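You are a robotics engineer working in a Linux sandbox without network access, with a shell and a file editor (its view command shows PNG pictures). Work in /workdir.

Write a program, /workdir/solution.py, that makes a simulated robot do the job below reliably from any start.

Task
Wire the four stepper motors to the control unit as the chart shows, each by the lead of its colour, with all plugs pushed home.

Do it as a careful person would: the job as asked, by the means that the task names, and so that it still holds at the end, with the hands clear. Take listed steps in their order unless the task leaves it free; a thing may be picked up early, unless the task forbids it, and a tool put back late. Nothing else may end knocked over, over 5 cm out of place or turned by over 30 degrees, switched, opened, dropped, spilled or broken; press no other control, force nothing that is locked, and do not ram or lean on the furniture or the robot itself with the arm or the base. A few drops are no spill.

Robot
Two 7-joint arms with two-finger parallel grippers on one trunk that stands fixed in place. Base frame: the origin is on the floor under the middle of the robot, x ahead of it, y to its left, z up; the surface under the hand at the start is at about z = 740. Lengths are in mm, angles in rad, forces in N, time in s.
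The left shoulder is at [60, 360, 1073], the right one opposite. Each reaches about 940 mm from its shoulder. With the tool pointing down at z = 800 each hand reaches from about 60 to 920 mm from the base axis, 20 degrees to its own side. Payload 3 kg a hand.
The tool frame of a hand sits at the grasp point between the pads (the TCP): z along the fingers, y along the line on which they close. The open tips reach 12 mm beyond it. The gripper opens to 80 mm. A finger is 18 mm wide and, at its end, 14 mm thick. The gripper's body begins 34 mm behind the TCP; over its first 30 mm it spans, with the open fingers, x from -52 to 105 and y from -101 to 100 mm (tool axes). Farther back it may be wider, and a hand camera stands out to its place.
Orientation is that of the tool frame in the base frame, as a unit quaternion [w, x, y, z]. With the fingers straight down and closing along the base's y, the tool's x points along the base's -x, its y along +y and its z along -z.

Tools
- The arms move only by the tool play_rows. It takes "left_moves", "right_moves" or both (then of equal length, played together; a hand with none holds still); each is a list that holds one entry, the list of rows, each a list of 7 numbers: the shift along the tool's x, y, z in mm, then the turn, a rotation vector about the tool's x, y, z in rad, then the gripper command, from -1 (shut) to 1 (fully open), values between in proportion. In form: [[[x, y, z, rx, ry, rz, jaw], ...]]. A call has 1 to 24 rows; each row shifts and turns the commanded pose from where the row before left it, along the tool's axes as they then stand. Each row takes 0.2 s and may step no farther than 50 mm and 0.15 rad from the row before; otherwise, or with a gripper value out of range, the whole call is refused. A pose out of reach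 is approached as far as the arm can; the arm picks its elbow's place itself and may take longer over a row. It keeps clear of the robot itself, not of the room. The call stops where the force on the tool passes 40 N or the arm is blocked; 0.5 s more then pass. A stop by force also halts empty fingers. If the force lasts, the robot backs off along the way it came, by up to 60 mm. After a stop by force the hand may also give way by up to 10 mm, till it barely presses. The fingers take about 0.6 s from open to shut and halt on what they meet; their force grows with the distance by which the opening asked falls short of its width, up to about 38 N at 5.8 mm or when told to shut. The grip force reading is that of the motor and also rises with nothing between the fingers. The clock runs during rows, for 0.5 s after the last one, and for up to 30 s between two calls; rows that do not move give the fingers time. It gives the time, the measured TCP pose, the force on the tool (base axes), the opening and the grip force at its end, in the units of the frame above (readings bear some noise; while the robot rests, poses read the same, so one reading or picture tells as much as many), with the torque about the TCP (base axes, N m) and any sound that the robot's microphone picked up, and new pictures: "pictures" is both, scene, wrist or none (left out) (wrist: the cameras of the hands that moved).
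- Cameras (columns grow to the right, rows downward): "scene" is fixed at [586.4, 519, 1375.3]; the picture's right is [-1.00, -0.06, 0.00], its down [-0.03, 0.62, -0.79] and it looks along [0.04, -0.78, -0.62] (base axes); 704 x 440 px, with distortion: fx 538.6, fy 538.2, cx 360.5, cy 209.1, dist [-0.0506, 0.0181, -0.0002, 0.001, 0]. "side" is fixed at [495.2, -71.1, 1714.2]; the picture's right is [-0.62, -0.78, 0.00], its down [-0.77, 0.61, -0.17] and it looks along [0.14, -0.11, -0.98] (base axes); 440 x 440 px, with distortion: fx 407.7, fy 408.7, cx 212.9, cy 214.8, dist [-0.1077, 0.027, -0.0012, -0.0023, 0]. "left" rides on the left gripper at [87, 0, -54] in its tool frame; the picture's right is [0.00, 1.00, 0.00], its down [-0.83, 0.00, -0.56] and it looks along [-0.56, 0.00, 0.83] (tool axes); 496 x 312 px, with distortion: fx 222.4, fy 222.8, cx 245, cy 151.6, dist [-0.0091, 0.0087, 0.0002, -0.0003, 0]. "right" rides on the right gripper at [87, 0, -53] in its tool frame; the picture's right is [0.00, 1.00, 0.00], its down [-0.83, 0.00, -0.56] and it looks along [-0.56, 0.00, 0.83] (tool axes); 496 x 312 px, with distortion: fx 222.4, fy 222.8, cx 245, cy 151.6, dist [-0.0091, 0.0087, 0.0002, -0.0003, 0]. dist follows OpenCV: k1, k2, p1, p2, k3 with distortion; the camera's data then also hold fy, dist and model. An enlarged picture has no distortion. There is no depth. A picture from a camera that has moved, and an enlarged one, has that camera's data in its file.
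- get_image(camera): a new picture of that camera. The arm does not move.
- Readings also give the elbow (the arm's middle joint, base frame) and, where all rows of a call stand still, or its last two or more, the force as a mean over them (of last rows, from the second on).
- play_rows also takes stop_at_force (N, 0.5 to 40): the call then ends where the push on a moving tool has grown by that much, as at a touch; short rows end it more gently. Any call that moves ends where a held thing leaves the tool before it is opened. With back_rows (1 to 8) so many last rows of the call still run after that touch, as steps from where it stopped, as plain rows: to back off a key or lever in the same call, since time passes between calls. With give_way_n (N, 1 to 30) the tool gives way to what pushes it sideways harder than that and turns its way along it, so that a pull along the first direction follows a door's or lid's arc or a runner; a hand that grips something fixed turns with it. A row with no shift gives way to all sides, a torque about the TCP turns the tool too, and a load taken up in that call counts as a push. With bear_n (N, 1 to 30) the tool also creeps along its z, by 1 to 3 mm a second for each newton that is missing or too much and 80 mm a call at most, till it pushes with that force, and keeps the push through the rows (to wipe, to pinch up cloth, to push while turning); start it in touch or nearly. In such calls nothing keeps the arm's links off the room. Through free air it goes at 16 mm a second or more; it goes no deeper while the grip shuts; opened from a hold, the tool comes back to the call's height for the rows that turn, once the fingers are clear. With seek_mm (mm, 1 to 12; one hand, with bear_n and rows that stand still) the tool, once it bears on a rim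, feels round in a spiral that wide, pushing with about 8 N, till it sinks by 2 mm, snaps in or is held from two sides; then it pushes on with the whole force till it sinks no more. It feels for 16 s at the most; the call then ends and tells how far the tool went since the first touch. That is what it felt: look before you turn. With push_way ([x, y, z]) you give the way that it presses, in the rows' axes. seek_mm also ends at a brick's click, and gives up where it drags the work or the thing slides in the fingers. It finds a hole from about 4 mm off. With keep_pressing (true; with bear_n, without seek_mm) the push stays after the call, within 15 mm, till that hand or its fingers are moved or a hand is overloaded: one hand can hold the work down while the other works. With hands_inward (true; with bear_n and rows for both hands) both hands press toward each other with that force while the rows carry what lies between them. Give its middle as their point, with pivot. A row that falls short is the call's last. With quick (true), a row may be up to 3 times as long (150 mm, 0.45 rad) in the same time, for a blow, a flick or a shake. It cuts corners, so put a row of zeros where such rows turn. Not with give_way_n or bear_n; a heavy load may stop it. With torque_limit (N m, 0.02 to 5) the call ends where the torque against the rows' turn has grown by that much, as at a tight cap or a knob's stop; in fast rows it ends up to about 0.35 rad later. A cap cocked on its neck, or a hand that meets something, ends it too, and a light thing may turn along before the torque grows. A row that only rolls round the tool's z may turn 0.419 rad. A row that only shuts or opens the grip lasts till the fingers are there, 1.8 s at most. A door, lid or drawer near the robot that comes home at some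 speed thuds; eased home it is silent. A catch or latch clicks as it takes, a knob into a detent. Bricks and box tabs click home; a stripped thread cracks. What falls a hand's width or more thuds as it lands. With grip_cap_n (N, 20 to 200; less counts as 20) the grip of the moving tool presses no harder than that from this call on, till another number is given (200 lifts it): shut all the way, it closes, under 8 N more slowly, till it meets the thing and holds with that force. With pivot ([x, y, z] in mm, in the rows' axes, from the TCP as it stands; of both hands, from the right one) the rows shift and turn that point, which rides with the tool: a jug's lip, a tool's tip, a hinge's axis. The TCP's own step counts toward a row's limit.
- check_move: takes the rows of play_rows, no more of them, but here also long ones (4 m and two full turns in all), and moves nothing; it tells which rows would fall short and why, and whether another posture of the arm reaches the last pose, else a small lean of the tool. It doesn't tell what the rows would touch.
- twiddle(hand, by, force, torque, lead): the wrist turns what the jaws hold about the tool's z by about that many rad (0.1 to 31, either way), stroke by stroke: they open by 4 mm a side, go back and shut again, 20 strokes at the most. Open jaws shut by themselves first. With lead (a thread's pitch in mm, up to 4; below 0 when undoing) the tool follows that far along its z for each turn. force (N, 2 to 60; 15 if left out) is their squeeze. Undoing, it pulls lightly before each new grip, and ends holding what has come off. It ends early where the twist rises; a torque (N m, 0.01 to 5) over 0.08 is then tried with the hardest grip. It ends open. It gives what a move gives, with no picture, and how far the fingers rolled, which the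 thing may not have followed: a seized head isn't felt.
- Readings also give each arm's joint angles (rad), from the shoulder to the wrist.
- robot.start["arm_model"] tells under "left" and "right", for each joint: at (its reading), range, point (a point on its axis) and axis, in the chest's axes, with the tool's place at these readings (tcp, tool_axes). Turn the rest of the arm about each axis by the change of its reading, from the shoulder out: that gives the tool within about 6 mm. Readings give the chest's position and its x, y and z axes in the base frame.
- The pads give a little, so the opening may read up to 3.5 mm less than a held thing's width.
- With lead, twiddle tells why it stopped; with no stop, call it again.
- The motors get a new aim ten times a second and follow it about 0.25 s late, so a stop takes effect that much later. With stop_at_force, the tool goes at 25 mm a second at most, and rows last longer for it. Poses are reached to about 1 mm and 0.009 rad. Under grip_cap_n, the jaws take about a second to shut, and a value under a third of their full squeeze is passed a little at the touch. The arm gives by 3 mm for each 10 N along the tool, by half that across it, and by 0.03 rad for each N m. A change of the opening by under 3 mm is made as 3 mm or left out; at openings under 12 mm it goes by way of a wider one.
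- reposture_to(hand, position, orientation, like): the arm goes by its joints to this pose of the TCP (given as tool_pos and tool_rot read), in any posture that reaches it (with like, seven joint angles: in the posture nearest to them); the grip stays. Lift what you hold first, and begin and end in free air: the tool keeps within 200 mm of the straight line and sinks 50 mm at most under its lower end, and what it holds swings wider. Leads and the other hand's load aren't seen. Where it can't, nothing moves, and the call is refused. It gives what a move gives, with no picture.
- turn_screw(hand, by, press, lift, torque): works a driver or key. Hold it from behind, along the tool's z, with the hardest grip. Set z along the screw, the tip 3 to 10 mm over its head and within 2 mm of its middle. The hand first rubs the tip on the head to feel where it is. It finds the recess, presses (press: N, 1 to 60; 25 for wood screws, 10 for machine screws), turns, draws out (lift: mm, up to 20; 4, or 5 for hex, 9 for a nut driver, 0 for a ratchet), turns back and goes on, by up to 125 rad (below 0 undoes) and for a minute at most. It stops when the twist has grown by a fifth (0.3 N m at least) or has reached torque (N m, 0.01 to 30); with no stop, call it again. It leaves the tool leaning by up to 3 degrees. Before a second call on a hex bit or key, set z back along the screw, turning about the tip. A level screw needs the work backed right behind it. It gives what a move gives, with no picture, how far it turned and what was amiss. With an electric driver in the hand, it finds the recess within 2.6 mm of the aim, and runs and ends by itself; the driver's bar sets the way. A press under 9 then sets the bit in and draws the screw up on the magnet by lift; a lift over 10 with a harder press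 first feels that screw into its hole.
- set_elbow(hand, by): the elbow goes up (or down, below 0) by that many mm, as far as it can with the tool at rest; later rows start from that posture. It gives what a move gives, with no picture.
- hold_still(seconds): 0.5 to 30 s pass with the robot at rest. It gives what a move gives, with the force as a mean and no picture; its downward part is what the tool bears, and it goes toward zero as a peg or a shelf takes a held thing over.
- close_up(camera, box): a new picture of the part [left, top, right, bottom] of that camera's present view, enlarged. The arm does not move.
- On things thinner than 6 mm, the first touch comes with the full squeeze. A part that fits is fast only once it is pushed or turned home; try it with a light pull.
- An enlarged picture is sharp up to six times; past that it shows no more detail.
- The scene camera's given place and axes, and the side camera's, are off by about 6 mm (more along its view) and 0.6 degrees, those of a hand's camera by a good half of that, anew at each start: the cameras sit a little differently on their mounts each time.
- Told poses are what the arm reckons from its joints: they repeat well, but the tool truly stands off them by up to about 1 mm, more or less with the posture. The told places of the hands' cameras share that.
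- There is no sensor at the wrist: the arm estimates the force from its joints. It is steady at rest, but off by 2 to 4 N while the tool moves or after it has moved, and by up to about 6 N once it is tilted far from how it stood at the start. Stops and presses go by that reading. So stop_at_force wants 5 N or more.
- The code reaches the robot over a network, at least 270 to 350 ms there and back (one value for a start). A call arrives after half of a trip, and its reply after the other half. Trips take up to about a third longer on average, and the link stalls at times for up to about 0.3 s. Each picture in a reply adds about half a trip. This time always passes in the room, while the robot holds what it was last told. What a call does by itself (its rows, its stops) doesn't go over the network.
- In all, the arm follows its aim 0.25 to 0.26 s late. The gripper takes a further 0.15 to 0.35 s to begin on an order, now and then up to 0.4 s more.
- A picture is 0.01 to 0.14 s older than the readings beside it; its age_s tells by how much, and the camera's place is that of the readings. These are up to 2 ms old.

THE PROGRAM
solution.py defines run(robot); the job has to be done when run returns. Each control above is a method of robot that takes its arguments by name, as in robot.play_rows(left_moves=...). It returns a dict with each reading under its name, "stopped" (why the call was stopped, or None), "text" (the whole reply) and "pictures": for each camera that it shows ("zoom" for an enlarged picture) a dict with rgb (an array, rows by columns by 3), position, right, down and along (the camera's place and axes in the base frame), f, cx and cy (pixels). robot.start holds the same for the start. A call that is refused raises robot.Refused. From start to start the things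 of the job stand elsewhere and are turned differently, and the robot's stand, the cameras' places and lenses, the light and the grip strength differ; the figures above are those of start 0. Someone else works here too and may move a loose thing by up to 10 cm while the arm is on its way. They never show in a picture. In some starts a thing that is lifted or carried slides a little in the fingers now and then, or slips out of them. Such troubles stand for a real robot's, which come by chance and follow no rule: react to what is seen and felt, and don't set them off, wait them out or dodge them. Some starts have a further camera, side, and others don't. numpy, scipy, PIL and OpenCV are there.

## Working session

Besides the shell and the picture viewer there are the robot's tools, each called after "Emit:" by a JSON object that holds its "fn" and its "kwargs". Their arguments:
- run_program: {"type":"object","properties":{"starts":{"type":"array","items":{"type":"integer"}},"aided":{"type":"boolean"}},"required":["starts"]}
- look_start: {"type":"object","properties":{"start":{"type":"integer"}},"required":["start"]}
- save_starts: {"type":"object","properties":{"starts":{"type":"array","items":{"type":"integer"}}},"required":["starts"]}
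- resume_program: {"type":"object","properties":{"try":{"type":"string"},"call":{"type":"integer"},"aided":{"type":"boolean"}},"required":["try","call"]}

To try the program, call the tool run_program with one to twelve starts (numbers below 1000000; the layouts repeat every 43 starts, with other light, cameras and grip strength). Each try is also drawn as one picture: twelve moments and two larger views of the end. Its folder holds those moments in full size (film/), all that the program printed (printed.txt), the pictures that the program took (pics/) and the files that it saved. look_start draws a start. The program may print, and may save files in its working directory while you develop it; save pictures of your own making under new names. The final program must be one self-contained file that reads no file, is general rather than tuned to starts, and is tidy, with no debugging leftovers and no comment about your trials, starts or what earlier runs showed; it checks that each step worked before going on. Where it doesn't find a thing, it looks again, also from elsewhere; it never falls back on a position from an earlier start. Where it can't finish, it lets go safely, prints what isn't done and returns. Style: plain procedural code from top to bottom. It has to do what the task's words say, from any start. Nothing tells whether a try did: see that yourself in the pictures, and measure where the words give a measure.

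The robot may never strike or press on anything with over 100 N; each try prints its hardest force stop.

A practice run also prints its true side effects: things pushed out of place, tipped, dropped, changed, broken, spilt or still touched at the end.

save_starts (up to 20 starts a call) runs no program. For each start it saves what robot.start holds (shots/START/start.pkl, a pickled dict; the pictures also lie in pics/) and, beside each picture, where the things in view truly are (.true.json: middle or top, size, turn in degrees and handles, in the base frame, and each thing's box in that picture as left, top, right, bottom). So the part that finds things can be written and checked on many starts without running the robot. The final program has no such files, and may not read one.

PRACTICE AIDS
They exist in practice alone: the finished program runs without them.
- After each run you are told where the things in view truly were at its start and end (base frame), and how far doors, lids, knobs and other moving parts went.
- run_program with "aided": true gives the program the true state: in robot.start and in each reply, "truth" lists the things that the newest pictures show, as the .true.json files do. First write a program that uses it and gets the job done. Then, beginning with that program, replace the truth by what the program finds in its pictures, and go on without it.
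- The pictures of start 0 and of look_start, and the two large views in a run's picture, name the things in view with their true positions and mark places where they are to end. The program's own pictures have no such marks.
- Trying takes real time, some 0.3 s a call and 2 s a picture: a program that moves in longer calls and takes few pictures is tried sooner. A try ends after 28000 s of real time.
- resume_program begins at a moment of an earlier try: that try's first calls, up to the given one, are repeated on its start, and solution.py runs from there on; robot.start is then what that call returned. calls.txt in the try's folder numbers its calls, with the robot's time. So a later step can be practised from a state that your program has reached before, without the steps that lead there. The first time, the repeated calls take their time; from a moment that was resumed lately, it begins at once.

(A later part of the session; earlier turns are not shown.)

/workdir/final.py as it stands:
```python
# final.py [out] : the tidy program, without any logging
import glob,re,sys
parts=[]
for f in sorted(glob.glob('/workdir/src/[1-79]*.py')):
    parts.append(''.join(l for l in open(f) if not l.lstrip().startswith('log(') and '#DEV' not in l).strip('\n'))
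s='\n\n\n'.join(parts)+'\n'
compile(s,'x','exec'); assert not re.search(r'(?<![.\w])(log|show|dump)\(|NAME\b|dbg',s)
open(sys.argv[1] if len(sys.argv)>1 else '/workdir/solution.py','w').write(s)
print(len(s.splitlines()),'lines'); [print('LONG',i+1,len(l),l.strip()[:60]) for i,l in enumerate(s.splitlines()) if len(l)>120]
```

Emit:
{"fn": "run_program", "kwargs": {"starts": [601,742,712,777,717,748,730,703,755,744,708,757]}}

```text
start 601: the program ran to its end; ended at 718 s after 385 calls; force stops 0; side effects: none; picture: runs/055_start601/film.png
truly, at the start (base frame, mm): red lead middle [550.0, 108.0, 741.0]; red plug middle [587.0, -4.0, 746.0], turned -150.0 degrees; red plug middle [627.0, 19.0, 746.0], turned -150.0 degrees; green lead middle [747.0, -201.0, 742.0]; green plug middle [698.0, -99.0, 746.0], turned 24.0 degrees; green plug middle [740.0, -81.0, 746.0], turned 24.0 degrees; blue lead middle [713.0, 115.0, 742.0]; blue plug middle [688.0, 0.0, 746.0], turned 179.0 degrees; blue plug middle [734.0, -1.0, 746.0], turned 179.0 degrees; yellow lead middle [640.0, -290.0, 742.0]; yellow plug middle [609.0, -176.0, 746.0], turned 4.0 degrees; yellow plug middle [655.0, -173.0, 746.0], turned 4.0 degrees; levelling nut middle [641.0, 298.0, 747.0], turned 0.0 degrees; levelling nut middle [713.0, 310.0, 747.0], turned 0.0 degrees; levelling nut middle [641.0, 373.0, 747.0], turned 0.0 degrees; levelling nut middle [713.0, 385.0, 747.0], turned 0.0 degrees
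truly, at the end (base frame, mm): red lead middle [659.0, 85.0, 759.0]; red plug middle [772.0, 36.0, 780.0], turned -92.0 degrees; red plug middle [772.0, 120.0, 780.0], turned -90.0 degrees; green lead middle [675.0, -124.0, 762.0]; green plug middle [772.0, -8.0, 780.0], turned -89.0 degrees; green plug middle [772.0, -250.0, 780.0], turned -90.0 degrees; blue lead middle [675.0, 69.0, 761.0]; blue plug middle [772.0, -52.0, 780.0], turned -91.0 degrees; blue plug middle [772.0, 190.0, 780.0], turned -90.0 degrees; yellow lead middle [660.0, -145.0, 759.0]; yellow plug middle [772.0, -96.0, 780.0], turned -90.0 degrees; yellow plug middle [772.0, -180.0, 780.0], turned -90.0 degrees; levelling nut middle [641.0, 373.0, 747.0], turned 0.0 degrees; levelling nut middle [641.0, 298.0, 747.0], turned 0.0 degrees; levelling nut middle [713.0, 385.0, 747.0], turned 0.0 degrees; levelling nut middle [713.0, 310.0, 747.0], turned 0.0 degrees
All four motors are wired, with all plugs pushed home.

start 742: the program ran to its end; ended at 785 s after 420 calls; force stops 0; side effects: none; picture: runs/055_start742/film.png
truly, at the start (base frame, mm): red lead middle [636.0, 119.0, 742.0]; red plug middle [615.0, 8.0, 746.0], turned 176.0 degrees; red plug middle [660.0, 5.0, 746.0], turned 176.0 degrees; green lead middle [728.0, -270.0, 742.0]; green plug middle [702.0, -155.0, 746.0], turned 2.0 degrees; green plug middle [748.0, -154.0, 746.0], turned 2.0 degrees; blue lead middle [731.0, 37.0, 742.0]; blue plug middle [700.0, -77.0, 746.0], turned 176.0 degrees; blue plug middle [746.0, -80.0, 746.0], turned 176.0 degrees; yellow lead middle [601.0, -258.0, 742.0]; yellow plug middle [615.0, -141.0, 746.0], turned -18.0 degrees; yellow plug middle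 [658.0, -155.0, 746.0], turned -18.0 degrees
truly, at the end (base frame, mm): red lead middle [661.0, -21.0, 758.0]; red plug middle [772.0, -64.0, 780.0], turned -90.0 degrees; red plug middle [772.0, 20.0, 780.0], turned -90.0 degrees; green lead middle [674.0, -228.0, 764.0]; green plug middle [772.0, -108.0, 780.0], turned -89.0 degrees; green plug middle [772.0, -350.0, 780.0], turned -91.0 degrees; blue lead middle [674.0, -31.0, 764.0]; blue plug middle [772.0, -152.0, 780.0], turned -91.0 degrees; blue plug middle [772.0, 90.0, 780.0], turned -90.0 degrees; yellow lead middle [659.0, -245.0, 760.0]; yellow plug middle [772.0, -196.0, 780.0], turned -90.0 degrees; yellow plug middle [772.0, -280.0, 780.0], turned -89.0 degrees; levelling nut middle [641.0, 273.0, 747.0], turned 0.0 degrees; levelling nut middle [713.0, 285.0, 747.0], turned 0.0 degrees; levelling nut middle [641.0, 198.0, 747.0], turned -1.0 degrees; heated bed middle [755.0, 450.0, 759.0], turned -90.0 degrees
All four motors are wired, with all plugs pushed home.

start 712: the program ran to its end; ended at 671 s after 366 calls; force stops 0; side effects: none; picture: runs/055_start712/film.png
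truly, at the start (base frame, mm): red lead middle [647.0, 112.0, 745.0]; red plug middle [588.0, 13.0, 746.0], turned 162.0 degrees; red plug middle [630.0, -8.0, 746.0], turned 165.0 degrees; green lead middle [750.0, -268.0, 742.0]; green plug middle [711.0, -157.0, 746.0], turned 8.0 degrees; green plug middle [756.0, -150.0, 746.0], turned 8.0 degrees; blue lead middle [683.0, 120.0, 742.0]; blue plug middle [690.0, 3.0, 746.0], turned -167.0 degrees; blue plug middle [730.0, 11.0, 746.0], turned -167.0 degrees; yellow lead middle [624.0, -273.0, 742.0]; yellow plug middle [593.0, -159.0, 746.0], turned 4.0 degrees; yellow plug middle [639.0, -156.0, 746.0], turned 4.0 degrees; levelling nut middle [641.0, 298.0, 747.0], turned 0.0 degrees; levelling nut middle [641.0, 373.0, 747.0], turned 0.0 degrees; levelling nut middle [713.0, 310.0, 747.0], turned 0.0 degrees; levelling nut middle [713.0, 385.0, 747.0], turned 0.0 degrees
truly, at the end (base frame, mm): red lead middle [660.0, 86.0, 760.0]; red plug middle [772.0, 36.0, 780.0], turned -90.0 degrees; red plug middle [772.0, 120.0, 780.0], turned -90.0 degrees; green lead middle [673.0, -129.0, 767.0]; green plug middle [772.0, -8.0, 780.0], turned -89.0 degrees; green plug middle [772.0, -250.0, 780.0], turned -90.0 degrees; blue lead middle [674.0, 69.0, 764.0]; blue plug middle [772.0, -52.0, 780.0], turned -91.0 degrees; blue plug middle [772.0, 190.0, 780.0], turned -89.0 degrees; yellow lead middle [661.0, -153.0, 762.0]; yellow plug middle [772.0, -96.0, 780.0], turned -90.0 degrees; yellow plug middle [772.0, -180.0, 780.0], turned -90.0 degrees; levelling nut middle [641.0, 373.0, 747.0], turned 0.0 degrees; levelling nut middle [641.0, 298.0, 747.0], turned 0.0 degrees; levelling nut middle [713.0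, 385.0, 747.0], turned 0.0 degrees; levelling nut middle [713.0, 310.0, 747.0], turned 0.0 degrees
All four motors are wired, with all plugs pushed home.

start 777: the program ran to its end; ended at 736 s after 390 calls; force stops 0; side effects: none; picture: runs/055_start777/film.png
truly, at the start (base frame, mm): red lead middle [648.0, 123.0, 744.0]; red plug middle [586.0, 22.0, 746.0], turned 159.0 degrees; red plug middle [632.0, 6.0, 747.0], turned 160.0 degrees; green lead middle [741.0, -220.0, 742.0]; green plug middle [697.0, -110.0, 746.0], turned 11.0 degrees; green plug middle [743.0, -101.0, 746.0], turned 11.0 degrees; blue lead middle [648.0, 109.0, 744.0]; blue plug middle [696.0, 0.0, 746.0], turned -144.0 degrees; blue plug middle [733.0, 28.0, 747.0], turned -145.0 degrees; yellow lead middle [570.0, -192.0, 742.0]; yellow plug middle [585.0, -75.0, 746.0], turned -18.0 degrees; yellow plug middle [628.0, -90.0, 746.0], turned -18.0 degrees; levelling nut middle [641.0, 298.0, 747.0], turned 0.0 degrees; levelling nut middle [713.0, 310.0, 747.0], turned 0.0 degrees; linear bearing middle [789.0, 315.0, 751.0], turned -90.0 degrees; levelling nut middle [641.0, 373.0, 747.0], turned 0.0 degrees
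truly, at the end (base frame, mm): red lead middle [659.0, 81.0, 759.0]; red plug middle [772.0, 35.0, 780.0], turned -87.0 degrees; red plug middle [772.0, 120.0, 780.0], turned -91.0 degrees; green lead middle [675.0, -129.0, 762.0]; green plug middle [772.0, -8.0, 780.0], turned -90.0 degrees; green plug middle [772.0, -250.0, 780.0], turned -90.0 degrees; blue lead middle [674.0, 69.0, 760.0]; blue plug middle [772.0, -52.0, 780.0], turned -92.0 degrees; blue plug middle [772.0, 190.0, 780.0], turned -89.0 degrees; yellow lead middle [659.0, -144.0, 759.0]; yellow plug middle [772.0, -96.0, 780.0], turned -90.0 degrees; yellow plug middle [772.0, -180.0, 780.0], turned -90.0 degrees; levelling nut middle [641.0, 373.0, 747.0], turned 0.0 degrees; levelling nut middle [641.0, 298.0, 747.0], turned 0.0 degrees; levelling nut middle [713.0, 385.0, 747.0], turned 0.0 degrees; levelling nut middle [713.0, 310.0, 747.0], turned 0.0 degrees
All four motors are wired, with all plugs pushed home.

start 717: the program ran to its end; ended at 876 s after 462 calls; force stops 0; side effects: none; picture: runs/055_start717/film.png
truly, at the start (base frame, mm): red lead middle [630.0, 212.0, 742.0]; red plug middle [614.0, 95.0, 746.0], turned -177.0 degrees; red plug middle [660.0, 98.0, 746.0], turned -177.0 degrees; green lead middle [697.0, -178.0, 744.0]; green plug middle [716.0, -56.0, 746.0], turned -17.0 degrees; green plug middle [753.0, -83.0, 746.0], turned -12.0 degrees; blue lead middle [752.0, 195.0, 742.0]; blue plug middle [704.0, 92.0, 746.0], turned 159.0 degrees; blue plug middle [747.0, 75.0, 746.0], turned 159.0 degrees; yellow lead middle [624.0, -225.0, 744.0]; yellow plug middle [591.0, -109.0, 746.0], turned 8.0 degrees; yellow plug middle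 [637.0, -110.0, 746.0], turned 6.0 degrees; levelling nut middle [642.0, 303.0, 747.0], turned 5.0 degrees; levelling nut middle [641.0, 373.0, 747.0], turned 0.0 degrees; levelling nut middle [713.0, 310.0, 747.0], turned 0.0 degrees; levelling nut middle [713.0, 385.0, 747.0], turned 0.0 degrees
truly, at the end (base frame, mm): red lead middle [660.0, 91.0, 760.0]; red plug middle [772.0, 36.0, 780.0], turned -90.0 degrees; red plug middle [772.0, 120.0, 780.0], turned -90.0 degrees; green lead middle [675.0, -134.0, 759.0]; green plug middle [772.0, -8.0, 780.0], turned -89.0 degrees; green plug middle [772.0, -250.0, 780.0], turned -90.0 degrees; blue lead middle [674.0, 65.0, 766.0]; blue plug middle [772.0, -52.0, 780.0], turned -90.0 degrees; blue plug middle [772.0, 190.0, 780.0], turned -89.0 degrees; yellow lead middle [667.0, -141.0, 766.0]; yellow plug middle [772.0, -96.0, 780.0], turned 90.0 degrees; yellow plug middle [772.0, -180.0, 780.0], turned 90.0 degrees; levelling nut middle [641.0, 373.0, 747.0], turned 0.0 degrees; levelling nut middle [642.0, 305.0, 747.0], turned 4.0 degrees; levelling nut middle [713.0, 385.0, 747.0], turned 0.0 degrees; levelling nut middle [713.0, 310.0, 747.0], turned 0.0 degrees
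All four motors are wired, with all plugs pushed home.

start 748: the program ran to its end; ended at 695 s after 369 calls; force stops 0; side effects: none; picture: runs/055_start748/film.png
truly, at the start (base frame, mm): red lead middle [589.0, 140.0, 742.0]; red plug middle [616.0, 25.0, 746.0], turned -156.0 degrees; red plug middle [658.0, 44.0, 746.0], turned -156.0 degrees; green lead middle [739.0, -296.0, 742.0]; green plug middle [706.0, -183.0, 746.0], turned 5.0 degrees; green plug middle [751.0, -178.0, 746.0], turned 5.0 degrees; blue lead middle [670.0, 93.0, 742.0]; blue plug middle [696.0, -25.0, 746.0], turned -146.0 degrees; blue plug middle [734.0, 0.0, 746.0], turned -146.0 degrees; yellow lead middle [667.0, -223.0, 742.0]; yellow plug middle [652.0, -109.0, 746.0], turned 2.0 degrees; yellow plug middle [698.0, -107.0, 746.0], turned 2.0 degrees; levelling nut middle [641.0, 248.0, 747.0], turned 0.0 degrees; levelling nut middle [713.0, 260.0, 747.0], turned 0.0 degrees; levelling nut middle [641.0, 323.0, 747.0], turned 0.0 degrees; linear bearing middle [789.0, 265.0, 751.0], turned -90.0 degrees
truly, at the end (base frame, mm): red lead middle [660.0, 35.0, 759.0]; red plug middle [772.0, -14.0, 780.0], turned -90.0 degrees; red plug middle [772.0, 70.0, 780.0], turned -90.0 degrees; green lead middle [673.0, -179.0, 766.0]; green plug middle [772.0, -58.0, 780.0], turned -88.0 degrees; green plug middle [772.0, -300.0, 780.0], turned -91.0 degrees; blue lead middle [676.0, 25.0, 762.0]; blue plug middle [772.0, -102.0, 780.0], turned -90.0 degrees; blue plug middle [772.0, 140.0, 780.0], turned -89.0 degrees; yellow lead middle [659.0, -186.0, 761.0]; yellow plug middle [772.0, -146.0, 780.0], turned -91.0 degrees; yellow plug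 middle [772.0, -230.0, 780.0], turned -89.0 degrees; levelling nut middle [641.0, 323.0, 747.0], turned 0.0 degrees; levelling nut middle [641.0, 248.0, 747.0], turned 0.0 degrees; levelling nut middle [713.0, 335.0, 747.0], turned 0.0 degrees; levelling nut middle [713.0, 260.0, 747.0], turned 0.0 degrees
All four motors are wired, with all plugs pushed home.

start 730: the program ran to its end; ended at 739 s after 391 calls; force stops 0; side effects: none; picture: runs/055_start730/film.png
truly, at the start (base frame, mm): red lead middle [550.0, 108.0, 741.0]; red plug middle [587.0, -4.0, 746.0], turned -150.0 degrees; red plug middle [627.0, 19.0, 746.0], turned -150.0 degrees; green lead middle [747.0, -201.0, 742.0]; green plug middle [698.0, -99.0, 746.0], turned 24.0 degrees; green plug middle [740.0, -81.0, 746.0], turned 24.0 degrees; blue lead middle [713.0, 115.0, 742.0]; blue plug middle [688.0, 0.0, 746.0], turned 179.0 degrees; blue plug middle [734.0, -1.0, 746.0], turned 179.0 degrees; yellow lead middle [640.0, -290.0, 742.0]; yellow plug middle [609.0, -176.0, 746.0], turned 4.0 degrees; yellow plug middle [655.0, -173.0, 746.0], turned 4.0 degrees; levelling nut middle [641.0, 298.0, 747.0], turned 0.0 degrees; levelling nut middle [641.0, 373.0, 747.0], turned 0.0 degrees; levelling nut middle [713.0, 310.0, 747.0], turned 0.0 degrees; levelling nut middle [713.0, 385.0, 747.0], turned 0.0 degrees
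truly, at the end (base frame, mm): red lead middle [659.0, 84.0, 759.0]; red plug middle [772.0, 36.0, 780.0], turned -89.0 degrees; red plug middle [772.0, 120.0, 780.0], turned -91.0 degrees; green lead middle [675.0, -124.0, 762.0]; green plug middle [772.0, -8.0, 780.0], turned -89.0 degrees; green plug middle [772.0, -250.0, 780.0], turned -90.0 degrees; blue lead middle [674.0, 69.0, 764.0]; blue plug middle [772.0, -52.0, 780.0], turned -91.0 degrees; blue plug middle [772.0, 190.0, 780.0], turned -89.0 degrees; yellow lead middle [659.0, -146.0, 760.0]; yellow plug middle [772.0, -96.0, 781.0], turned -89.0 degrees; yellow plug middle [772.0, -180.0, 780.0], turned -90.0 degrees; levelling nut middle [641.0, 373.0, 747.0], turned 0.0 degrees; levelling nut middle [641.0, 298.0, 747.0], turned 0.0 degrees; levelling nut middle [713.0, 385.0, 747.0], turned 0.0 degrees; levelling nut middle [713.0, 310.0, 747.0], turned 0.0 degrees
All four motors are wired, with all plugs pushed home.

start 703: the program ran to its end; ended at 836 s after 425 calls; force stops 1, the hardest at 40 N; side effects: none; picture: runs/055_start703/film.png
truly, at the start (base frame, mm): red lead middle [609.0, 191.0, 742.0]; red plug middle [587.0, 76.0, 746.0], turned -179.0 degrees; red plug middle [633.0, 76.0, 746.0], turned -179.0 degrees; green lead middle [744.0, -201.0, 742.0]; green plug middle [710.0, -87.0, 746.0], turned 7.0 degrees; green plug middle [756.0, -85.0, 746.0], turned 4.0 degrees; blue lead middle [740.0, 105.0, 742.0]; blue plug middle [708.0, -8.0, 746.0], turned 175.0 degrees; blue plug middle [753.0, -12.0, 746.0], turned 175.0 degrees; yellow lead middle [671.0, -191.0, 742.0]; yellow plug middle [612.0, -89.0, 746.0], turned 20.0 degrees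; yellow plug middle [655.0, -73.0, 746.0], turned 19.0 degrees; levelling nut middle [641.0, 298.0, 747.0], turned 0.0 degrees; levelling nut middle [713.0, 310.0, 747.0], turned 0.0 degrees; levelling nut middle [641.0, 373.0, 747.0], turned 0.0 degrees; levelling nut middle [713.0, 385.0, 747.0], turned 0.0 degrees
truly, at the end (base frame, mm): red lead middle [660.0, 86.0, 759.0]; red plug middle [772.0, 36.0, 780.0], turned -90.0 degrees; red plug middle [772.0, 120.0, 780.0], turned -90.0 degrees; green lead middle [674.0, -128.0, 765.0]; green plug middle [772.0, -8.0, 780.0], turned -89.0 degrees; green plug middle [772.0, -250.0, 780.0], turned -91.0 degrees; blue lead middle [675.0, 68.0, 760.0]; blue plug middle [772.0, -52.0, 780.0], turned -90.0 degrees; blue plug middle [772.0, 190.0, 780.0], turned -90.0 degrees; yellow lead middle [659.0, -144.0, 759.0]; yellow plug middle [772.0, -96.0, 780.0], turned -91.0 degrees; yellow plug middle [772.0, -180.0, 780.0], turned -89.0 degrees; levelling nut middle [641.0, 373.0, 747.0], turned 0.0 degrees; levelling nut middle [641.0, 298.0, 747.0], turned 0.0 degrees; levelling nut middle [713.0, 385.0, 747.0], turned 0.0 degrees; levelling nut middle [713.0, 310.0, 747.0], turned 0.0 degrees
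All four motors are wired, with all plugs pushed home.

start 755: the program ran to its end; ended at 719 s after 374 calls; force stops 0; side effects: none; picture: runs/055_start755/film.png
truly, at the start (base frame, mm): red lead middle [647.0, 112.0, 745.0]; red plug middle [588.0, 13.0, 746.0], turned 162.0 degrees; red plug middle [630.0, -8.0, 746.0], turned 165.0 degrees; green lead middle [750.0, -268.0, 742.0]; green plug middle [711.0, -157.0, 746.0], turned 8.0 degrees; green plug middle [756.0, -150.0, 746.0], turned 8.0 degrees; blue lead middle [683.0, 120.0, 742.0]; blue plug middle [690.0, 3.0, 746.0], turned -167.0 degrees; blue plug middle [730.0, 11.0, 746.0], turned -167.0 degrees; yellow lead middle [624.0, -273.0, 742.0]; yellow plug middle [593.0, -159.0, 746.0], turned 4.0 degrees; yellow plug middle [639.0, -156.0, 746.0], turned 4.0 degrees; levelling nut middle [641.0, 298.0, 747.0], turned 0.0 degrees; levelling nut middle [641.0, 373.0, 747.0], turned 0.0 degrees; levelling nut middle [713.0, 310.0, 747.0], turned 0.0 degrees; levelling nut middle [713.0, 385.0, 747.0], turned 0.0 degrees
truly, at the end (base frame, mm): red lead middle [661.0, 86.0, 760.0]; red plug middle [772.0, 36.0, 780.0], turned -90.0 degrees; red plug middle [772.0, 120.0, 780.0], turned -90.0 degrees; green lead middle [673.0, -128.0, 766.0]; green plug middle [772.0, -8.0, 780.0], turned -89.0 degrees; green plug middle [772.0, -250.0, 780.0], turned -91.0 degrees; blue lead middle [674.0, 68.0, 764.0]; blue plug middle [772.0, -52.0, 780.0], turned -91.0 degrees; blue plug middle [772.0, 190.0, 780.0], turned -89.0 degrees; yellow lead middle [661.0, -151.0, 760.0]; yellow plug middle [772.0, -96.0, 780.0], turned -90.0 degrees; yellow plug middle [772.0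, -180.0, 780.0], turned -90.0 degrees; levelling nut middle [641.0, 373.0, 747.0], turned 0.0 degrees; levelling nut middle [641.0, 298.0, 747.0], turned 0.0 degrees; levelling nut middle [713.0, 385.0, 747.0], turned 0.0 degrees; levelling nut middle [713.0, 310.0, 747.0], turned 0.0 degrees
All four motors are wired, with all plugs pushed home.

start 744: the program ran to its end; ended at 693 s after 366 calls; force stops 0; side effects: none; picture: runs/055_start744/film.png
truly, at the start (base frame, mm): red lead middle [629.0, 124.0, 742.0]; red plug middle [618.0, 7.0, 746.0], turned -174.0 degrees; red plug middle [663.0, 12.0, 746.0], turned -174.0 degrees; green lead middle [703.0, -177.0, 743.0]; green plug middle [707.0, -61.0, 746.0], turned -14.0 degrees; green plug middle [753.0, -69.0, 746.0], turned -12.0 degrees; blue lead middle [712.0, 139.0, 742.0]; blue plug middle [709.0, 21.0, 746.0], turned -170.0 degrees; blue plug middle [754.0, 29.0, 746.0], turned -170.0 degrees; yellow lead middle [649.0, -233.0, 743.0]; yellow plug middle [599.0, -121.0, 746.0], turned 17.0 degrees; yellow plug middle [639.0, -124.0, 746.0], turned 22.0 degrees; levelling nut middle [641.0, 298.0, 747.0], turned 0.0 degrees; levelling nut middle [713.0, 310.0, 747.0], turned 0.0 degrees; levelling nut middle [641.0, 373.0, 747.0], turned 0.0 degrees; levelling nut middle [713.0, 385.0, 747.0], turned 0.0 degrees
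truly, at the end (base frame, mm): red lead middle [659.0, 84.0, 759.0]; red plug middle [772.0, 36.0, 780.0], turned -90.0 degrees; red plug middle [772.0, 120.0, 780.0], turned -90.0 degrees; green lead middle [677.0, -137.0, 761.0]; green plug middle [772.0, -8.0, 780.0], turned -89.0 degrees; green plug middle [772.0, -250.0, 780.0], turned -91.0 degrees; blue lead middle [675.0, 68.0, 763.0]; blue plug middle [772.0, -52.0, 780.0], turned -90.0 degrees; blue plug middle [772.0, 190.0, 780.0], turned -90.0 degrees; yellow lead middle [660.0, -146.0, 760.0]; yellow plug middle [772.0, -96.0, 780.0], turned -90.0 degrees; yellow plug middle [772.0, -180.0, 780.0], turned -90.0 degrees; levelling nut middle [641.0, 373.0, 747.0], turned 0.0 degrees; levelling nut middle [641.0, 298.0, 747.0], turned 0.0 degrees; levelling nut middle [713.0, 385.0, 747.0], turned 0.0 degrees; levelling nut middle [713.0, 310.0, 747.0], turned 0.0 degrees
All four motors are wired, with all plugs pushed home.

start 708: the program ran to its end; ended at 895 s after 470 calls; force stops 0; side effects: none; picture: runs/055_start708/film.png
truly, at the start (base frame, mm): red lead middle [603.0, 127.0, 742.0]; red plug middle [607.0, 9.0, 746.0], turned -166.0 degrees; red plug middle [652.0, 20.0, 746.0], turned -166.0 degrees; green lead middle [729.0, -176.0, 742.0]; green plug middle [705.0, -61.0, 746.0], turned 1.0 degrees; green plug middle [751.0, -60.0, 746.0], turned 1.0 degrees; blue lead middle [732.0, 127.0, 742.0]; blue plug middle [697.0, 15.0, 746.0], turned 174.0 degrees; blue plug middle [743.0, 10.0, 746.0], turned 174.0 degrees; yellow lead middle [628.0, -210.0, 742.0]; yellow plug middle [615.0, -93.0, 746.0], turned -5.0 degrees; yellow plug middle [661.0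, -97.0, 746.0], turned -5.0 degrees; levelling nut middle [641.0, 298.0, 747.0], turned 0.0 degrees; levelling nut middle [713.0, 310.0, 747.0], turned 0.0 degrees; levelling nut middle [641.0, 373.0, 747.0], turned 0.0 degrees; linear bearing middle [789.0, 315.0, 751.0], turned -90.0 degrees
truly, at the end (base frame, mm): red lead middle [659.0, 84.0, 758.0]; red plug middle [772.0, 36.0, 779.0], turned -90.0 degrees; red plug middle [772.0, 120.0, 780.0], turned -90.0 degrees; green lead middle [673.0, -129.0, 765.0]; green plug middle [772.0, -8.0, 780.0], turned -89.0 degrees; green plug middle [772.0, -250.0, 780.0], turned -90.0 degrees; blue lead middle [674.0, 70.0, 764.0]; blue plug middle [772.0, -52.0, 780.0], turned -91.0 degrees; blue plug middle [772.0, 190.0, 780.0], turned -90.0 degrees; yellow lead middle [659.0, -144.0, 760.0]; yellow plug middle [772.0, -96.0, 780.0], turned -90.0 degrees; yellow plug middle [772.0, -180.0, 780.0], turned -89.0 degrees; levelling nut middle [641.0, 373.0, 747.0], turned 0.0 degrees; levelling nut middle [641.0, 298.0, 747.0], turned 0.0 degrees; levelling nut middle [713.0, 385.0, 747.0], turned 0.0 degrees; levelling nut middle [713.0, 310.0, 747.0], turned 0.0 degrees
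All four motors are wired, with all plugs pushed home.

start 757: the program ran to its end; ended at 760 s after 393 calls; force stops 0; side effects: none; picture: runs/055_start757/film.png
truly, at the start (base frame, mm): red lead middle [647.0, 95.0, 742.0]; red plug middle [619.0, -19.0, 746.0], turned 178.0 degrees; red plug middle [665.0, -21.0, 746.0], turned 178.0 degrees; green lead middle [728.0, -238.0, 742.0]; green plug middle [711.0, -122.0, 746.0], turned -4.0 degrees; green plug middle [757.0, -121.0, 746.0], turned -5.0 degrees; blue lead middle [748.0, 134.0, 742.0]; blue plug middle [708.0, 23.0, 746.0], turned 172.0 degrees; blue plug middle [753.0, 16.0, 746.0], turned 171.0 degrees; yellow lead middle [641.0, -280.0, 742.0]; yellow plug middle [601.0, -159.0, 746.0], turned 16.0 degrees; yellow plug middle [646.0, -174.0, 746.0], turned 15.0 degrees; levelling nut middle [641.0, 248.0, 747.0], turned 0.0 degrees; levelling nut middle [713.0, 260.0, 747.0], turned 0.0 degrees; levelling nut middle [641.0, 323.0, 747.0], turned 0.0 degrees; linear bearing middle [789.0, 265.0, 751.0], turned -90.0 degrees
truly, at the end (base frame, mm): red lead middle [659.0, 35.0, 759.0]; red plug middle [772.0, -14.0, 780.0], turned -91.0 degrees; red plug middle [772.0, 70.0, 780.0], turned -90.0 degrees; green lead middle [674.0, -179.0, 764.0]; green plug middle [772.0, -58.0, 780.0], turned -89.0 degrees; green plug middle [772.0, -300.0, 780.0], turned -91.0 degrees; blue lead middle [674.0, 18.0, 764.0]; blue plug middle [772.0, -102.0, 780.0], turned -90.0 degrees; blue plug middle [772.0, 140.0, 780.0], turned -90.0 degrees; yellow lead middle [659.0, -194.0, 759.0]; yellow plug middle [772.0, -146.0, 780.0], turned -90.0 degrees; yellow plug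 middle [772.0, -230.0, 780.0], turned -90.0 degrees; levelling nut middle [641.0, 323.0, 747.0], turned 0.0 degrees; levelling nut middle [641.0, 248.0, 747.0], turned 0.0 degrees; levelling nut middle [713.0, 335.0, 747.0], turned 0.0 degrees; levelling nut middle [713.0, 260.0, 747.0], turned 0.0 degrees
All four motors are wired, with all plugs pushed home.
```

```bash
cd /workdir; for s in 601 742 712 777 717 748 730 703 755 744 708 757; do python3 lg.py 055 $s | cut -c1-230; done; cat runs/055_*/printed.txt | sort | uniq -c
```

```text
#### 601
0 Er; 1 Xl; 2 plug blue M3 left 21.5 | grasp 9.0 (-99 39 16|-71 -25 4) seated -0.9
3 Zl; 4 plug green M2 right 24.4 | grasp 10.1 (-86 -71 18|127 -6 -12) seated 0.1
5 drag green Y right 2.6 (6, 210, 85, -35, '(-94 -113 7|-43 0 0)')
6 Yr; 7 M4r; 8 drag red M1 right 90.9 (5, 239, 50, 0, '(-172 7 6|-72 0 0)')
9 plug red M1 left 90.2 | enter [-12.6 -0.4 0.6] False -10.0 [ 1. -2.6 0.4] seek seated -0.6
#### 742
0 Xl; 1 Er; 2 plug green M2 right 24.7 | grasp 15.6 (-84 -30 17|71 -1 -12) | shut 14.7 38.3 | put down 14.7
3 Yr; 4 M2r; 5 drag blue Z left 37.2 (12, 119, 50, -35, '(-49 80 6|-83 0 0)')
6 M3r; 7 Zl; 8 drag red M1 right 90.9 (5, 90, 25, 35, '(-101 77 6|-48 0 0)')
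9 drag yellow M4 right 91.3 (7, 300, 85, 0, '(-114 -89 6|75 0 0)')
10 M1r; 11 M4r; 
#### 712
0 Xl; 1 M3l; 2 Zl; 3 Er; 4 plug green M2 right 23.8 | grasp 9.4 (-74 -128 16|111 -6 -12) seated 0.4
5 Yr; 6 drag yellow M4 right 90.9 (5, 300, 25, -35, '(-110 -83 6|56 0 0)') | down [-0.4 -0.1 1.7]
7 drag red M1 right 90.9 (5, 90, 25, 35, '(-113 85 6|-57 0 0)') | down [0.7 0.3 2.2]
8 M4r; 9 M1l; 
#### 777
0 Er; 1 Xl; 2 M3l; 3 drag blue Z left 3.8 (10, 239, 85, 0, '(-50 100 6|-12 0 0)')
4 plug blue Z left 1.3 | enter [-12. -0.1 0.2] False -7.8 [-0.5 -2.8 -2.3] seated 1.0
5 plug green M2 right 24.1 | grasp 9.6 (-88 -81 18|101 -5 -12) | shut 14.8 49.0 seated 0.5
6 drag green Y right 2.5 (5, 210, 85, 0, '(-85 -112 7|-39 0 0)')
7 Yr; 8 M4r; 9 drag red M1 right 90.8 (4, 300, 25, 35, '(-92 62 6|-41 0 0)')
10 M1l; 
#### 717
0 Xl; 1 drag green M2 right 26.6 (5, 180, 25, 35, '(-112 -11 6|83 0 0)')
2 M2r; 3 drag green Y right 2.5 (7, 210, 85, 0, '(-64 -95 7|19 0 0)')
4 Yr; 5 plug yellow E right 15.6 SIDE(-150 -79 7|66 1 90) | tipped [-0.9 0.4 0. ]
6 drag yellow E right 19.9 (4, 300, 25, 0, '(-107 -112 7|43 0 0)')
7 plug yellow E right 10.3 SIDE(-117 -103 7|47 2 90) | tipped [-0.7 0.7 -0. ]
8 plug yellow E right 16.4 | down [ 0.8 -0.5 3.4] seated 0.6
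9 plug blue M3 left 24.3 | grasp 8.2 (-80 125 19|-115 -17 13) | shut 14.8 41.1 seated 0.5
10 Zl; 11 plug yellow M4 right 90.5 HELD? [-13.9   0.2  10.6] [ 0.5 11.   0.2] 0.55 1.0 seated -0.5
12 drag red M1 right 90.9 (5, 119, 25, 35, '(-114 75 7|-54 0 0)')
13 M1l; 
#### 748
0 Xl; 1 plug yellow E right 16.5 | grasp 8.5 (-87 -31 17|94 -5 -12) seated 0.7
2 plug blue Z left 16.9 | grasp 8.1 (-53 83 15|-36 -17 4) | enter [-12.8 -0.1 -0.5] False -9.0 [1.1 1.1 1.9] seek seated 0.4
3 M3r; 4 M2r; 5 Yr; 6 drag red M1 right 90.7 (5, 270, 25, 0, '(-172 25 6|-76 0 0)')
7 M1l; 8 drag yellow M4 right 91.4 (7, 300, 85, 0, '(-115 -82 6|76 0 0)')
9 M4r; 
#### 730
0 Er; 1 Xl; 2 plug blue M3 left 25.2 | grasp 9.5 (-98 38 16|-71 -24 4) seated -0.3
3 Zl; 4 plug green M2 right 25.7 | grasp 10.2 (-86 -69 16|136 -1 -8) | shut 15.5 36.2 seated 0.7
5 drag green Y right 2.8 (6, 210, 50, -35, '(-54 -85 6|-22 0 0)')
6 Yr; 7 drag red M1 right 90.9 (5, 29, 25, 35, '(-101 74 6|-51 0 0)')
8 plug yellow M4 right 90.9 | enter [-11.8 -0.1 -0.6] False -9.7 [ 0.4 0.9 -1.3] seek seated 0.0
9 M1l; 
#### 703
0 Xl; 1 Er; 2 drag blue M3 left 31.1 (11, 119, 25, -35, '(-115 30 6|-93 0 0)')
3 M3l; 4 drag blue Z right 2.8 (4, 150, 85, 35, '(-85 96 6|37 0 0)')
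5 Zl; 6 plug green M2 right 27.0 | grasp 12.5 (-75 -60 19|77 -5 -12) | STOP 448.5 (right hand): the force on the tool passed its limit at 40 N (the readings are from after the stop); | push 4.0 False False [-4.5 0.4 -0.9] [-6.6 -1
7 drag green Y right 1.8 (6, 210, 50, -35, '(-48 -96 6|8 0 0)')
8 plug green Y right 8.0 | grasp 8.4 (-70 -132 20|-54 -6 12) seated 1.9
9 M1l; 10 drag yellow M4 right 90.9 (5, 270, 25, -35, '(-113 -81 6|56 0 0)')
11 M4r; 
#### 755
0 Xl; 1 M3l; 2 Zl; 3 plug yellow E right 22.1 | enter [-12.3 -0.4 0. ] False -8.6 [-0.9 1.6 -1.8] seek seated 0.7
4 plug green M2 right 23.9 | grasp 9.0 (-74 -129 18|99 -5 -12) seated 0.4
5 Yr; 6 drag yellow M4 right 90.9 (5, 270, 25, -35, '(-110 -87 6|56 0 0)')
7 drag red M1 left 90.9 (5, 59, 25, 35, '(-104 88 6|-56 0 0)')
8 M1l; 9 M4r; 
#### 744
0 Xl; 1 plug green M2 right 23.5 | grasp 9.0 (-80 -31 18|77 -5 -12) seated 0.7
2 drag green Y right 3.3 (6, 210, 130, 0, '(-73 -104 6|12 0 0)')
3 plug yellow E right 18.3 | down [ 0.4 -0.3 2.5] seated 1.2
4 Yr; 5 drag blue M3 left 30.2 (11, 180, 85, -35, '(-103 57 6|-50 0 0)')
6 M3l; 7 Zl; 8 M4r; 9 M1l; 
#### 708
0 Er; 1 plug red X left 10.1 | enter [-12.8 -0.4 0.1] False -10.0 [-0.3 -0.4 0.7] seek seated -1.5
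2 drag blue M3 right 30.0 (3, 270, 25, 0, '(-125 23 7|-119 0 0)')
3 plug blue M3 left 30.5 | enter [-12.7 1. -0.5] False -11.1 [ 0.1 0. -0.3] seek seated -1.2
4 drag blue Z left 2.9 (3, 150, 85, 0, '(-73 85 6|32 0 0)')
5 drag green M2 right 31.1 (12, 210, 50, 35, '(-114 -56 7|75 0 0)')
6 plug blue Z left 0.1 | enter [-13.2 -0.6 -0.2] False -11.1 [ 0. -1.1 1.7] seek seated -1.7
7 plug green M2 right 16.2 | enter [-12.4 0.4 -0.4] False -10.0 [ 3.5 2.7 -4.3] seek seated -0.2
8 drag green Y right 1.4 (4, 210, 50, 0, '(-65 -69 7|23 0 0)')
9 Yr; 10 drag yellow M4 right 91.1 (5, 330, 25, -35, '(-99 -76 7|52 0 0)')
11 drag red M1 right 91.2 (5, 59, 50, 35, '(-98 91 7|-51 0 0)')
12 plug red M1 left 90.5 | enter [-12.8 -0.3 -0.3] False -11.0 [-0.3 0.4 0.1] seek seated -1.2
13 M4r; 
#### 757
0 Xl; 1 Er; 2 plug green M2 right 25.5 | grasp 15.9 (-76 -47 18|75 -5 -12) seated 0.4
3 Yr; 4 drag blue M3 left 31.3 (0, 150, 50, 0, '(-125 116 6|-107 0 0)')
5 M3l; 6 Zl; 7 drag yellow M4 right 90.8 (5, 330, 50, 0, '(-117 -77 6|76 0 0)')
8 M4r; 9 drag red M1 right 91.4 (6, 239, 50, -35, '(-174 -7 6|-76 0 0)')
10 plug red M1 left 91.0 | enter [-12.8 0.1 -0.5] False -10.5 [-0.2 1.1 1.7] seek seated -0.8
     12 All four motors are wired, with all plugs pushed home.
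```

```bash
cd /workdir && python3 final.py && cp -r src src_v11 && cp solution.py tmp/solution_v11_tidy.py && python3 -m py_compile solution.py && grep -nE "[^.]log\(|#DEV|pickle|[^_]open\(|truth|dump\(" solution.py; md5sum solution.py
```

```text
1786 lines
b60aa4de61baa11248c2493d65d1b228  solution.py
```

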